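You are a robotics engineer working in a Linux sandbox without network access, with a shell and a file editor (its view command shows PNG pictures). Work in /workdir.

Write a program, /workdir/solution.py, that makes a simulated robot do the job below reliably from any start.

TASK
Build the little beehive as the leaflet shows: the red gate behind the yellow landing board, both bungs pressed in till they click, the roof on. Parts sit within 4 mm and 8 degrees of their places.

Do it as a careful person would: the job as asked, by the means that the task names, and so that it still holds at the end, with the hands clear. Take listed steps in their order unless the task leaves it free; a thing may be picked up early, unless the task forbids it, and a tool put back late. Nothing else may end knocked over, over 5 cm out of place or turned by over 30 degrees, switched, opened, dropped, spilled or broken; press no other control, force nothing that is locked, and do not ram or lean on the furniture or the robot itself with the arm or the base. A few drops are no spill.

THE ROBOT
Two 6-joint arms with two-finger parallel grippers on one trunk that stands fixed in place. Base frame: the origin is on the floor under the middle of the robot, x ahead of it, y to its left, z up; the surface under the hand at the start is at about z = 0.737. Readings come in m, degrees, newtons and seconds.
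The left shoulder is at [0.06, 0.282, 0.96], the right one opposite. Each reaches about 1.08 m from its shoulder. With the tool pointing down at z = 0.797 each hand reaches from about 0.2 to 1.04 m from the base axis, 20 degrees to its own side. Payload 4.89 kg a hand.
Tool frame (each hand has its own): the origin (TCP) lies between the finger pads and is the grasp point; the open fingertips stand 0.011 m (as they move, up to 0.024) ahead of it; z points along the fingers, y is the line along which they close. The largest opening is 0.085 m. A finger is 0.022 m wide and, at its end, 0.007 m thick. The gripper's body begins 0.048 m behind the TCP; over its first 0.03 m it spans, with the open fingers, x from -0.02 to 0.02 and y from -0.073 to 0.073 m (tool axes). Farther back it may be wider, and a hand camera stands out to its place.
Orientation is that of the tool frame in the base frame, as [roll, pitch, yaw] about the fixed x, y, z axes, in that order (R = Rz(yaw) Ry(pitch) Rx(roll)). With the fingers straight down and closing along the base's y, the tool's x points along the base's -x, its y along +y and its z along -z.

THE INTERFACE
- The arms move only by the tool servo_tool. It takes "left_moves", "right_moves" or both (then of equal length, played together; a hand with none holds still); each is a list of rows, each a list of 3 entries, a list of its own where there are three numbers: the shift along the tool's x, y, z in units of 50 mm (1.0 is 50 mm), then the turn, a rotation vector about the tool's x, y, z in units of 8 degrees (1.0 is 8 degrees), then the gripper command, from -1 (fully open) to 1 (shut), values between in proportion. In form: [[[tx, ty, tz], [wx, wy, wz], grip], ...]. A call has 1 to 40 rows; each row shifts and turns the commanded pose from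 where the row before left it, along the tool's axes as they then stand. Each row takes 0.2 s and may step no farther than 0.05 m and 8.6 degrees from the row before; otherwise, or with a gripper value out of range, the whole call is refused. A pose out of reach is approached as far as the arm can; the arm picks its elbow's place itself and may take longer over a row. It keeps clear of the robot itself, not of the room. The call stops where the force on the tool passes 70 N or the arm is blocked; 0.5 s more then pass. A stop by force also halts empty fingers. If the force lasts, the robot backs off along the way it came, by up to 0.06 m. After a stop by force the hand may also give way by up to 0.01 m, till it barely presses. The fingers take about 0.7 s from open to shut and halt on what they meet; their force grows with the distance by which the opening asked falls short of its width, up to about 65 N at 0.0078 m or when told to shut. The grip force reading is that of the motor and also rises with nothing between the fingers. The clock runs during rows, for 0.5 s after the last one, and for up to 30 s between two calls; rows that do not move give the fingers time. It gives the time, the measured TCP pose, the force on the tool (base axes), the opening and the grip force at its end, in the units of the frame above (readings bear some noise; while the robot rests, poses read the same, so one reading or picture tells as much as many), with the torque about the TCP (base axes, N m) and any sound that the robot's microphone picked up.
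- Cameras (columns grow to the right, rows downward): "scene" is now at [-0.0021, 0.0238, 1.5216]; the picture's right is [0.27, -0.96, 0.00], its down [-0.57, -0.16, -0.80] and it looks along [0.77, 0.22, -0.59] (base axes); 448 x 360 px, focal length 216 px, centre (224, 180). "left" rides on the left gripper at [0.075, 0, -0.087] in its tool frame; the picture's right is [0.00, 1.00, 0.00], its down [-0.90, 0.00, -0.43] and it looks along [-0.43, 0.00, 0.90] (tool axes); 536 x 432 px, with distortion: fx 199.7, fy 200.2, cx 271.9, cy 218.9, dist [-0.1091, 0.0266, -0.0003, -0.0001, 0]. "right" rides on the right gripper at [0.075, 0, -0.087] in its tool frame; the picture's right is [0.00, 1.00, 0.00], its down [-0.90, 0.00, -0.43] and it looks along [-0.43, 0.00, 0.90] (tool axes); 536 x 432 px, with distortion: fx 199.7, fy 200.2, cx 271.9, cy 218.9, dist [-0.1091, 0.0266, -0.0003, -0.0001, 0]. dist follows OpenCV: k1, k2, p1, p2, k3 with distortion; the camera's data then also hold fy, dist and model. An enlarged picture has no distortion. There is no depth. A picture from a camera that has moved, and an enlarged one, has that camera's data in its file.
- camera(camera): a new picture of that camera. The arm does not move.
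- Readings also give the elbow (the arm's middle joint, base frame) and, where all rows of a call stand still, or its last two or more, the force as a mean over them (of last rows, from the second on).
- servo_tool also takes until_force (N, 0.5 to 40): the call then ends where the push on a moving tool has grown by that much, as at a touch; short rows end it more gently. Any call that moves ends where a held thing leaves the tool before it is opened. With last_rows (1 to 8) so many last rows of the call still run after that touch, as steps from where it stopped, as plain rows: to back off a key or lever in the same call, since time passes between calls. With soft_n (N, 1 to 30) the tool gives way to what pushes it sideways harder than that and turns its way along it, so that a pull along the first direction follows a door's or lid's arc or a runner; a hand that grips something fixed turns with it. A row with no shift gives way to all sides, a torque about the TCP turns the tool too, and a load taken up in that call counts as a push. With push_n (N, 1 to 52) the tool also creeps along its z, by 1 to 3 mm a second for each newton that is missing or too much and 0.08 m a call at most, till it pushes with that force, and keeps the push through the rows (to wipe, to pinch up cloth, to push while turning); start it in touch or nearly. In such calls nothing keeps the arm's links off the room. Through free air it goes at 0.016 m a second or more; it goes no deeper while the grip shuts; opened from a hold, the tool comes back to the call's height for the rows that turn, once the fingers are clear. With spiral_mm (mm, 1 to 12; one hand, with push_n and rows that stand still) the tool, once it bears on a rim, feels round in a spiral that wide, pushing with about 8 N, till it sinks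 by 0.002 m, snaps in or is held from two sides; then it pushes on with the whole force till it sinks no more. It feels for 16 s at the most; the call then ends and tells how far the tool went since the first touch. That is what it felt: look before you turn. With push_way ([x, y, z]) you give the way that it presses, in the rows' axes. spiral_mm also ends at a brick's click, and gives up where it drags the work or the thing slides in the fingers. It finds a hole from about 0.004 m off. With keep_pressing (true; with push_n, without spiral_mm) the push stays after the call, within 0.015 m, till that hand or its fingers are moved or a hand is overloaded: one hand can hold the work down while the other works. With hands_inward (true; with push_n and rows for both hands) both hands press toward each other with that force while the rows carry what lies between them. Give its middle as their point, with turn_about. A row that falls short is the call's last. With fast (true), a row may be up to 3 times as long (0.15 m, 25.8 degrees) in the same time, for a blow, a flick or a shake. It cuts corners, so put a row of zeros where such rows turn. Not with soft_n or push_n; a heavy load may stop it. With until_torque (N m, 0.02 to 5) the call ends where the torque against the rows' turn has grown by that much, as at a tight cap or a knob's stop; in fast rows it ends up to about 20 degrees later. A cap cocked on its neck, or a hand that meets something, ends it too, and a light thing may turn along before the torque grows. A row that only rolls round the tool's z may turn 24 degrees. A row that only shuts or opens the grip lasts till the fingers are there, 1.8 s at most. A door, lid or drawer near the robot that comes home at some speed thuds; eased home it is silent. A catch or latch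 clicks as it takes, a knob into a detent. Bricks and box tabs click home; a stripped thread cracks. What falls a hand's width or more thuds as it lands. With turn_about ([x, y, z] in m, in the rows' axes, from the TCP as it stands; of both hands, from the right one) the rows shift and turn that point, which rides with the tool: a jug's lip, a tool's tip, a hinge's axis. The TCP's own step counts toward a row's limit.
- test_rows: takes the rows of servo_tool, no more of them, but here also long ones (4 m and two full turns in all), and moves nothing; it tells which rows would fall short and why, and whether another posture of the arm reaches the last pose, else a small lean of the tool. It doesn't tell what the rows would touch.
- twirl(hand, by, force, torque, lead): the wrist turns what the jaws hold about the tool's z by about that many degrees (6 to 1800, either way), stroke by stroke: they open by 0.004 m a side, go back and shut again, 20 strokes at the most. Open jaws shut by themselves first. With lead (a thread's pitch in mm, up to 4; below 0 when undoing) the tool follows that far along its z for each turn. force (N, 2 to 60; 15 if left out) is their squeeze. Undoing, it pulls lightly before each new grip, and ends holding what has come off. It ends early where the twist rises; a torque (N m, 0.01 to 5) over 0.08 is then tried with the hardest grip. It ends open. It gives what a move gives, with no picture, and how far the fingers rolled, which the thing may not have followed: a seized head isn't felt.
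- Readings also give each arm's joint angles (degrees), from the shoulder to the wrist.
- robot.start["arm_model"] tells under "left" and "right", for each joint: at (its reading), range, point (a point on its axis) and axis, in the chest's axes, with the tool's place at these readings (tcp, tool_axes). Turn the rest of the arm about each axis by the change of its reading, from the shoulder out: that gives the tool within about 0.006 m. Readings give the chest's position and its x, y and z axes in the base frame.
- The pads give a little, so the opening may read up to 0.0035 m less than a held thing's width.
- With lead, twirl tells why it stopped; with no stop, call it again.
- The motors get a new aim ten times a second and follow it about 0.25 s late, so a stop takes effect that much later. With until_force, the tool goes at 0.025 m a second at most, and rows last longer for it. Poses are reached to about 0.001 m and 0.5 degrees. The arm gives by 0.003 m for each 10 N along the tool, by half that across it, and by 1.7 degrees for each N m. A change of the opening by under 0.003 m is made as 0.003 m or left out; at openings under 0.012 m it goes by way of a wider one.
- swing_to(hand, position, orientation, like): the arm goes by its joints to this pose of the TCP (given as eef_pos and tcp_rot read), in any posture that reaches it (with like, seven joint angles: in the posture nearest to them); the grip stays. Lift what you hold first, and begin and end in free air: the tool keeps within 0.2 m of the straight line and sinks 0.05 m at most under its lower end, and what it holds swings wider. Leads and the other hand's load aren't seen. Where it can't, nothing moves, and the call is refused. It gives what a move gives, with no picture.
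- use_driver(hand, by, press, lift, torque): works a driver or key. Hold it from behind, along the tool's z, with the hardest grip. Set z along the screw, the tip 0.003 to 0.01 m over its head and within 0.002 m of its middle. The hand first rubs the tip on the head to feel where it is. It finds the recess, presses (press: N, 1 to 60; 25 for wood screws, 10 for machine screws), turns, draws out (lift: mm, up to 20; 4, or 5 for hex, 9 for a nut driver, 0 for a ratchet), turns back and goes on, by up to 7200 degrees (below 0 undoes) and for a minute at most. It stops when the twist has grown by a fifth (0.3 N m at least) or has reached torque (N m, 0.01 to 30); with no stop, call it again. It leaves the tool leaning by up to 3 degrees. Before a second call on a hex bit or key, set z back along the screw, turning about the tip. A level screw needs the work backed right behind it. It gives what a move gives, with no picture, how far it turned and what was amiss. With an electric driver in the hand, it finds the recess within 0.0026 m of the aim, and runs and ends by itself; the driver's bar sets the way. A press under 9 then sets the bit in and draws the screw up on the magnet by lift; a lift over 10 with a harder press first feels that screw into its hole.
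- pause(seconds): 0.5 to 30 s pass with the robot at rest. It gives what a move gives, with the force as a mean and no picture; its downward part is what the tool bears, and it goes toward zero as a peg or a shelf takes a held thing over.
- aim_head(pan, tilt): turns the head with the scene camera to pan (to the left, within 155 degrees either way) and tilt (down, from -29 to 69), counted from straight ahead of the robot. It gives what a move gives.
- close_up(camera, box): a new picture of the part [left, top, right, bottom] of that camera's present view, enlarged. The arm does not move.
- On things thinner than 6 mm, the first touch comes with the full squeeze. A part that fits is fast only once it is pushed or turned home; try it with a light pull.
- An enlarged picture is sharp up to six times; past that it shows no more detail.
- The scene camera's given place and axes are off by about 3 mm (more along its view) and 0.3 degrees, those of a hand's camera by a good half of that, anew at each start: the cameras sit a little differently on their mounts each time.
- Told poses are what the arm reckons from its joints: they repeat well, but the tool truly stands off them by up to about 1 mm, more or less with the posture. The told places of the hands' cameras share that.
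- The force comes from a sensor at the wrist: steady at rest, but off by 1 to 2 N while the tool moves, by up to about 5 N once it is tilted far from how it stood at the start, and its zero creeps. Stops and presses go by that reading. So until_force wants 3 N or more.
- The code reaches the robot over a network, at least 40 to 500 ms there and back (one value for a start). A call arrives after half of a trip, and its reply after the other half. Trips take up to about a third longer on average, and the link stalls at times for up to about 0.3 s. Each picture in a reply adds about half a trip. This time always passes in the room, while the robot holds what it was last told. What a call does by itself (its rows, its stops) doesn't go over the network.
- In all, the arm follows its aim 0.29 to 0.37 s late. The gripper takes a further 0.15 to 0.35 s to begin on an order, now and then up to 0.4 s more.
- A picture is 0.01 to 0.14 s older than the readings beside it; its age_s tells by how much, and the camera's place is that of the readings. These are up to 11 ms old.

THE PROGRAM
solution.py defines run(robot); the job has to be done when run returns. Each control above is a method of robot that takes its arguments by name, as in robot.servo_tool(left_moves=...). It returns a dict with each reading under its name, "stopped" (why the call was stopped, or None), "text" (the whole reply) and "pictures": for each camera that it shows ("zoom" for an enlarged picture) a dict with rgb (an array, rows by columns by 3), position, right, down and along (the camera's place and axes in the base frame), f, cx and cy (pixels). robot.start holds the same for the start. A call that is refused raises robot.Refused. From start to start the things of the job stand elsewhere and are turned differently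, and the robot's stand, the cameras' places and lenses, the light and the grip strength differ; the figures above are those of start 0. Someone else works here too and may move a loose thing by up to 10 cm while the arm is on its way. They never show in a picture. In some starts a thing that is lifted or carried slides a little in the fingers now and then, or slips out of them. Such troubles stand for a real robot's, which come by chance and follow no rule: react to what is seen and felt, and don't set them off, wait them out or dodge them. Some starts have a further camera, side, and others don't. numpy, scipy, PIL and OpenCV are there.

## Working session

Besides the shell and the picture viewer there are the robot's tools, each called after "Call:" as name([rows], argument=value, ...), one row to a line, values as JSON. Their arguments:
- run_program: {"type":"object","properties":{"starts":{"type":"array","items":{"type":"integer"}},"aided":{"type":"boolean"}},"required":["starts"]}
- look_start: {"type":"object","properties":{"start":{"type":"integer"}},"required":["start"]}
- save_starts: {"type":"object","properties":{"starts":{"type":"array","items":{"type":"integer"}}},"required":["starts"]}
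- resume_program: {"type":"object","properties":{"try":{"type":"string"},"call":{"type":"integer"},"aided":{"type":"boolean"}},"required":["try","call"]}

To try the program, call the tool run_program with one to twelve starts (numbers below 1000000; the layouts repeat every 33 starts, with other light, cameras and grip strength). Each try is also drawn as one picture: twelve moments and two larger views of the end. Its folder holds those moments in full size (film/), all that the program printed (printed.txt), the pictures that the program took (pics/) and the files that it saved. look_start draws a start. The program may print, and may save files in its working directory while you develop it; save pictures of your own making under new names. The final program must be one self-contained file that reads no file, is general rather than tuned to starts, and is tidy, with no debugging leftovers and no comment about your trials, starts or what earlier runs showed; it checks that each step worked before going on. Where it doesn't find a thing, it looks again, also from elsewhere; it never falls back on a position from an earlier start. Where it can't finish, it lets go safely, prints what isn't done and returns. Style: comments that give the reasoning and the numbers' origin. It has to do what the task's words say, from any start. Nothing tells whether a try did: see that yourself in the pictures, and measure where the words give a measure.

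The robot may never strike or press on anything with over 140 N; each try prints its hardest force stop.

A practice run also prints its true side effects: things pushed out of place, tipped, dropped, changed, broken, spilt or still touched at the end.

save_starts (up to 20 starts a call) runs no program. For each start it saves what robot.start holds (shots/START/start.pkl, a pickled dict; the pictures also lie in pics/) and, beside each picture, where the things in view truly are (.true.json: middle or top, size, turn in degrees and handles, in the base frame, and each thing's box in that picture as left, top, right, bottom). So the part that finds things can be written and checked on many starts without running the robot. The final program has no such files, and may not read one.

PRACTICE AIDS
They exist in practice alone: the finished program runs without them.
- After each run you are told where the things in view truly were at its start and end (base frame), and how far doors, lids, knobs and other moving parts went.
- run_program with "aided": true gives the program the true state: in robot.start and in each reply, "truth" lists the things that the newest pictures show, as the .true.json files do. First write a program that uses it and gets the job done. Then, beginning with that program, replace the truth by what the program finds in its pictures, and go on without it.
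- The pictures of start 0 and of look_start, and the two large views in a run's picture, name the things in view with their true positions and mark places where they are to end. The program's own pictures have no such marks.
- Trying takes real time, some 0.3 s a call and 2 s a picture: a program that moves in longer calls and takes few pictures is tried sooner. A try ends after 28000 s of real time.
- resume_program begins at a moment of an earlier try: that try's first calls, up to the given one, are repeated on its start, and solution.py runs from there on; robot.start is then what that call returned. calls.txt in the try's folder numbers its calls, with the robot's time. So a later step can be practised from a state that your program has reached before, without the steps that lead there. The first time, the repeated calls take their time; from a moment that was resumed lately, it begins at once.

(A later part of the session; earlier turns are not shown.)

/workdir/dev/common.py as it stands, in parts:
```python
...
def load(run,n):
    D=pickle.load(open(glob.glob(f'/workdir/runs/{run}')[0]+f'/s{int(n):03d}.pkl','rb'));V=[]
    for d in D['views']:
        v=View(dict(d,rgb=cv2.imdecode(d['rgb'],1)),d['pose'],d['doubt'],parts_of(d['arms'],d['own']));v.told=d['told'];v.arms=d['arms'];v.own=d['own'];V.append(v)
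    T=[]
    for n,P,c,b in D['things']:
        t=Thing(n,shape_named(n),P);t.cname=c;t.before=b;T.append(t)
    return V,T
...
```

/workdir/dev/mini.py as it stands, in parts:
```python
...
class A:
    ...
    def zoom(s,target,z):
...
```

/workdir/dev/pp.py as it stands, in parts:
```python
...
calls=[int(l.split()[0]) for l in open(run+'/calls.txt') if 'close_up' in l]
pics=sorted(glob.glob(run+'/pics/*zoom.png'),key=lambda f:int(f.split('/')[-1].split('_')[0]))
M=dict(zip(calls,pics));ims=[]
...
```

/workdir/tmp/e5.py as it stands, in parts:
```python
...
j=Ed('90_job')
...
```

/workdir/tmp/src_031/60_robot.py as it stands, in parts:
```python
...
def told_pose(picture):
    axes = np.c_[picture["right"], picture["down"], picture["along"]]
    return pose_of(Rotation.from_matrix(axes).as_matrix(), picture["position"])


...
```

View /workdir/tmp/m2.png

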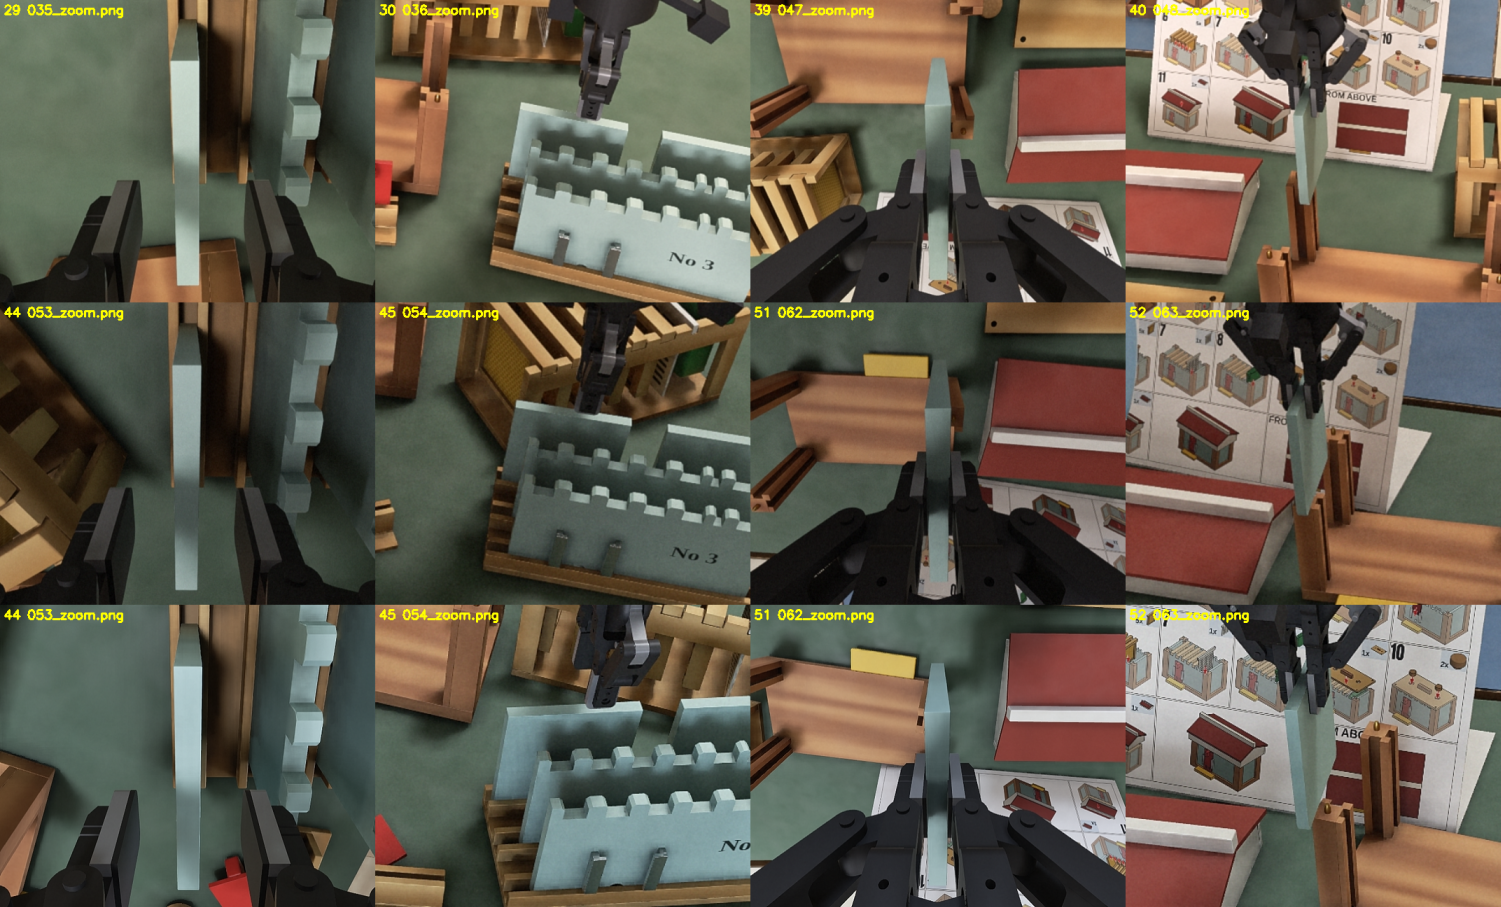

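```bash
cd /workdir && cat > dev/endcheck.py <<'E'
import cv2,glob,json,sys,numpy as np
def aim(j,im,z):
    h,w=im.shape[:2];d=np.array(j['along'])+np.array(j['right'])*(w/2-j['cx'])/j['f']+np.array(j['down'])*(h/2-j['cy'])/j['f']
    p=np.array(j['position']);return (p+d*(z-p[2])/d[2])[:2]
A,B=[],[]
for run in sorted(glob.glob('runs/031_*'))+sorted(glob.glob('runs/036_*')):
    fs=sorted(glob.glob(run+'/pics/*zoom.png'),key=lambda f:int(f.split('/')[-1].split('_')[0]))
    js=[json.load(open(f[:-3]+'json')) for f in fs]
    head=[i for i,j in enumerate(js) if j['position'][2]>1.45 and j['position'][0]<.1]
    ims={i:cv2.imread(fs[i]) for i in head[-70:]}
    c=aim(js[head[-1]],ims[head[-1]],.9)
    at=[np.linalg.norm(aim(js[i],ims[i],.86)-c)<.14 for i in ims];ids=list(ims)
    ends=[ids[k] for k in range(len(ids)-1) if at[k] and not at[k+1]]
    def green(i):
        h=cv2.cvtColor(cv2.imread(fs[i-1]),cv2.COLOR_BGR2HSV);return ((abs(h[...,0].astype(int)-62)<16)&(h[...,1]>150)&(h[...,2]>30)).mean()
    fe=[i for i in ends[:-3] if green(i)>.01]
    for L,i in((A,ends[-1]),(B,(fe or ends[-4:-3])[-1])):
        im=cv2.resize(ims[i],(262,210),interpolation=cv2.INTER_AREA);cv2.putText(im,run.split('start')[1],(4,16),0,.55,(0,255,255),2);L.append(im)
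for L,n in((A,'a'),(B,'b')):cv2.imwrite(f'tmp/{n}.png',np.vstack([np.hstack(L[i:i+6]) for i in range(0,24,6)]))
E
python3 dev/endcheck.py
```

```text
(no output)
```

View /workdir/tmp/a.png

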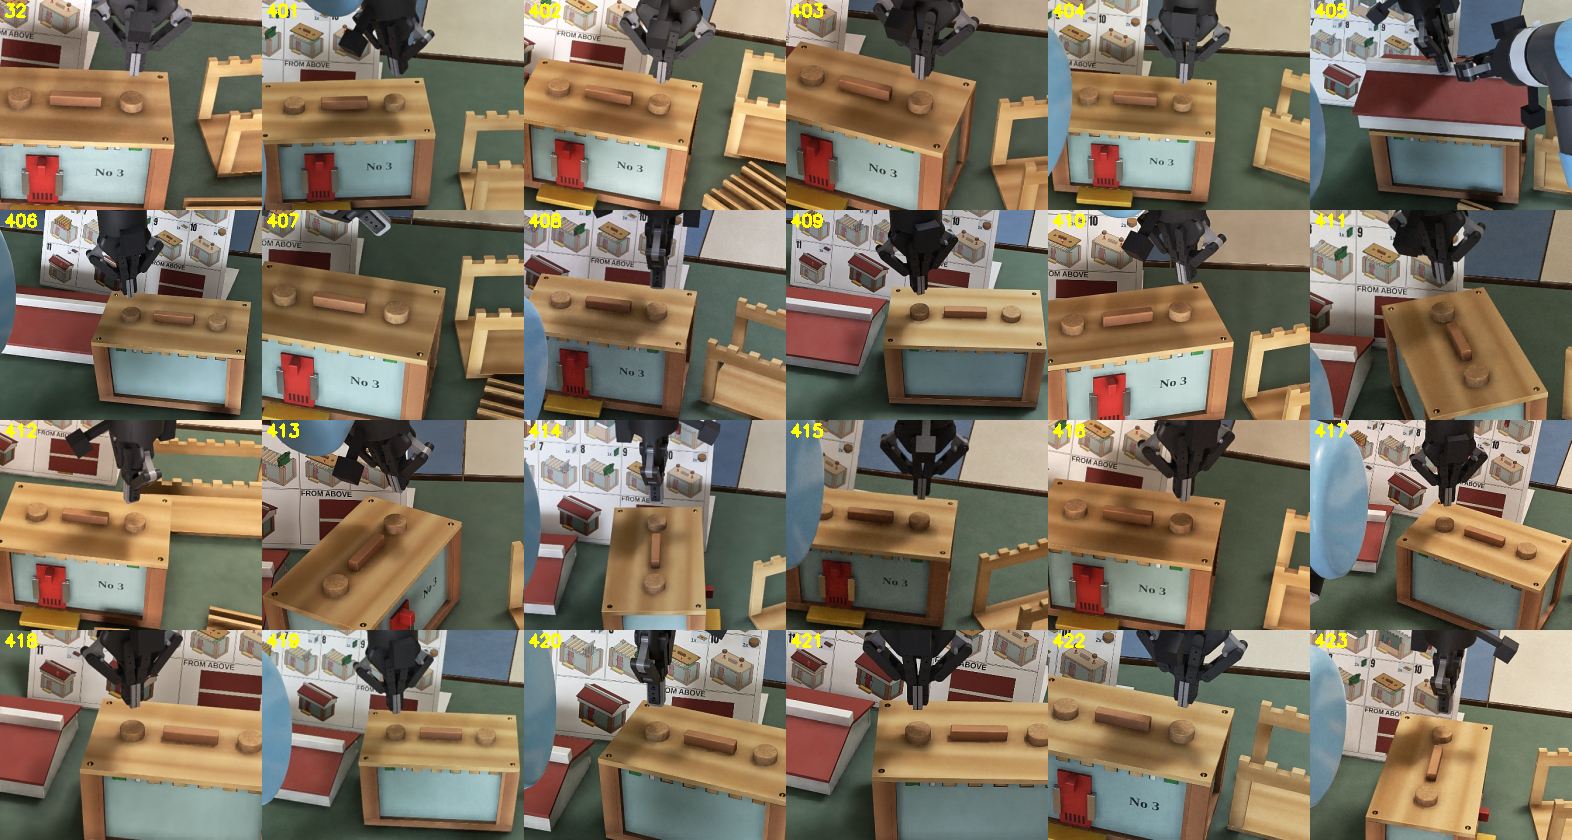

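View /workdir/tmp/b.png

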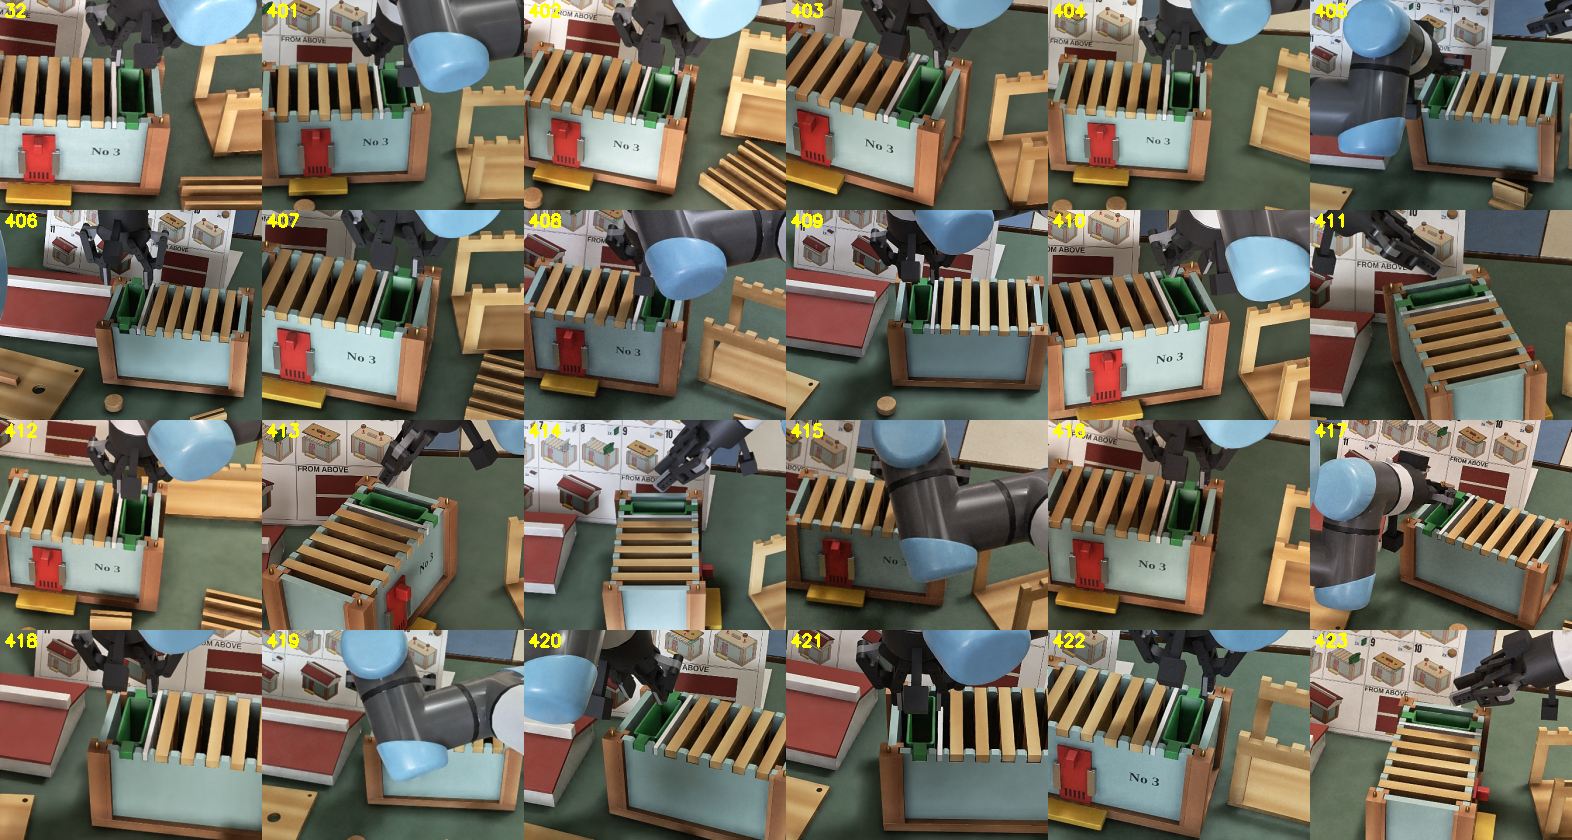

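```bash
cd /workdir && cmp solution.py runs/036_start423/solution.py && cmp solution.py runs/031_start32/solution.py && echo "solution.py is the file run in all 24 tries"; cat runs/031_*/printed.txt runs/036_*/printed.txt | sort | uniq -c
```

```text
solution.py is the file run in all 24 tries
      2 Setback: the bung is not where it was
      1 Setback: the crown board was missed by the fingers
      1 Setback: the feeder does not sit right
      1 Setback: the frame slipped out of the fingers
      3 Setback: the hive floor is not where it was
      1 Setback: the plain long wall slipped out of the fingers
      1 Setback: the roof does not go in
      1 Setback: the roof slipped out of the fingers
     24 The hive is built.
```

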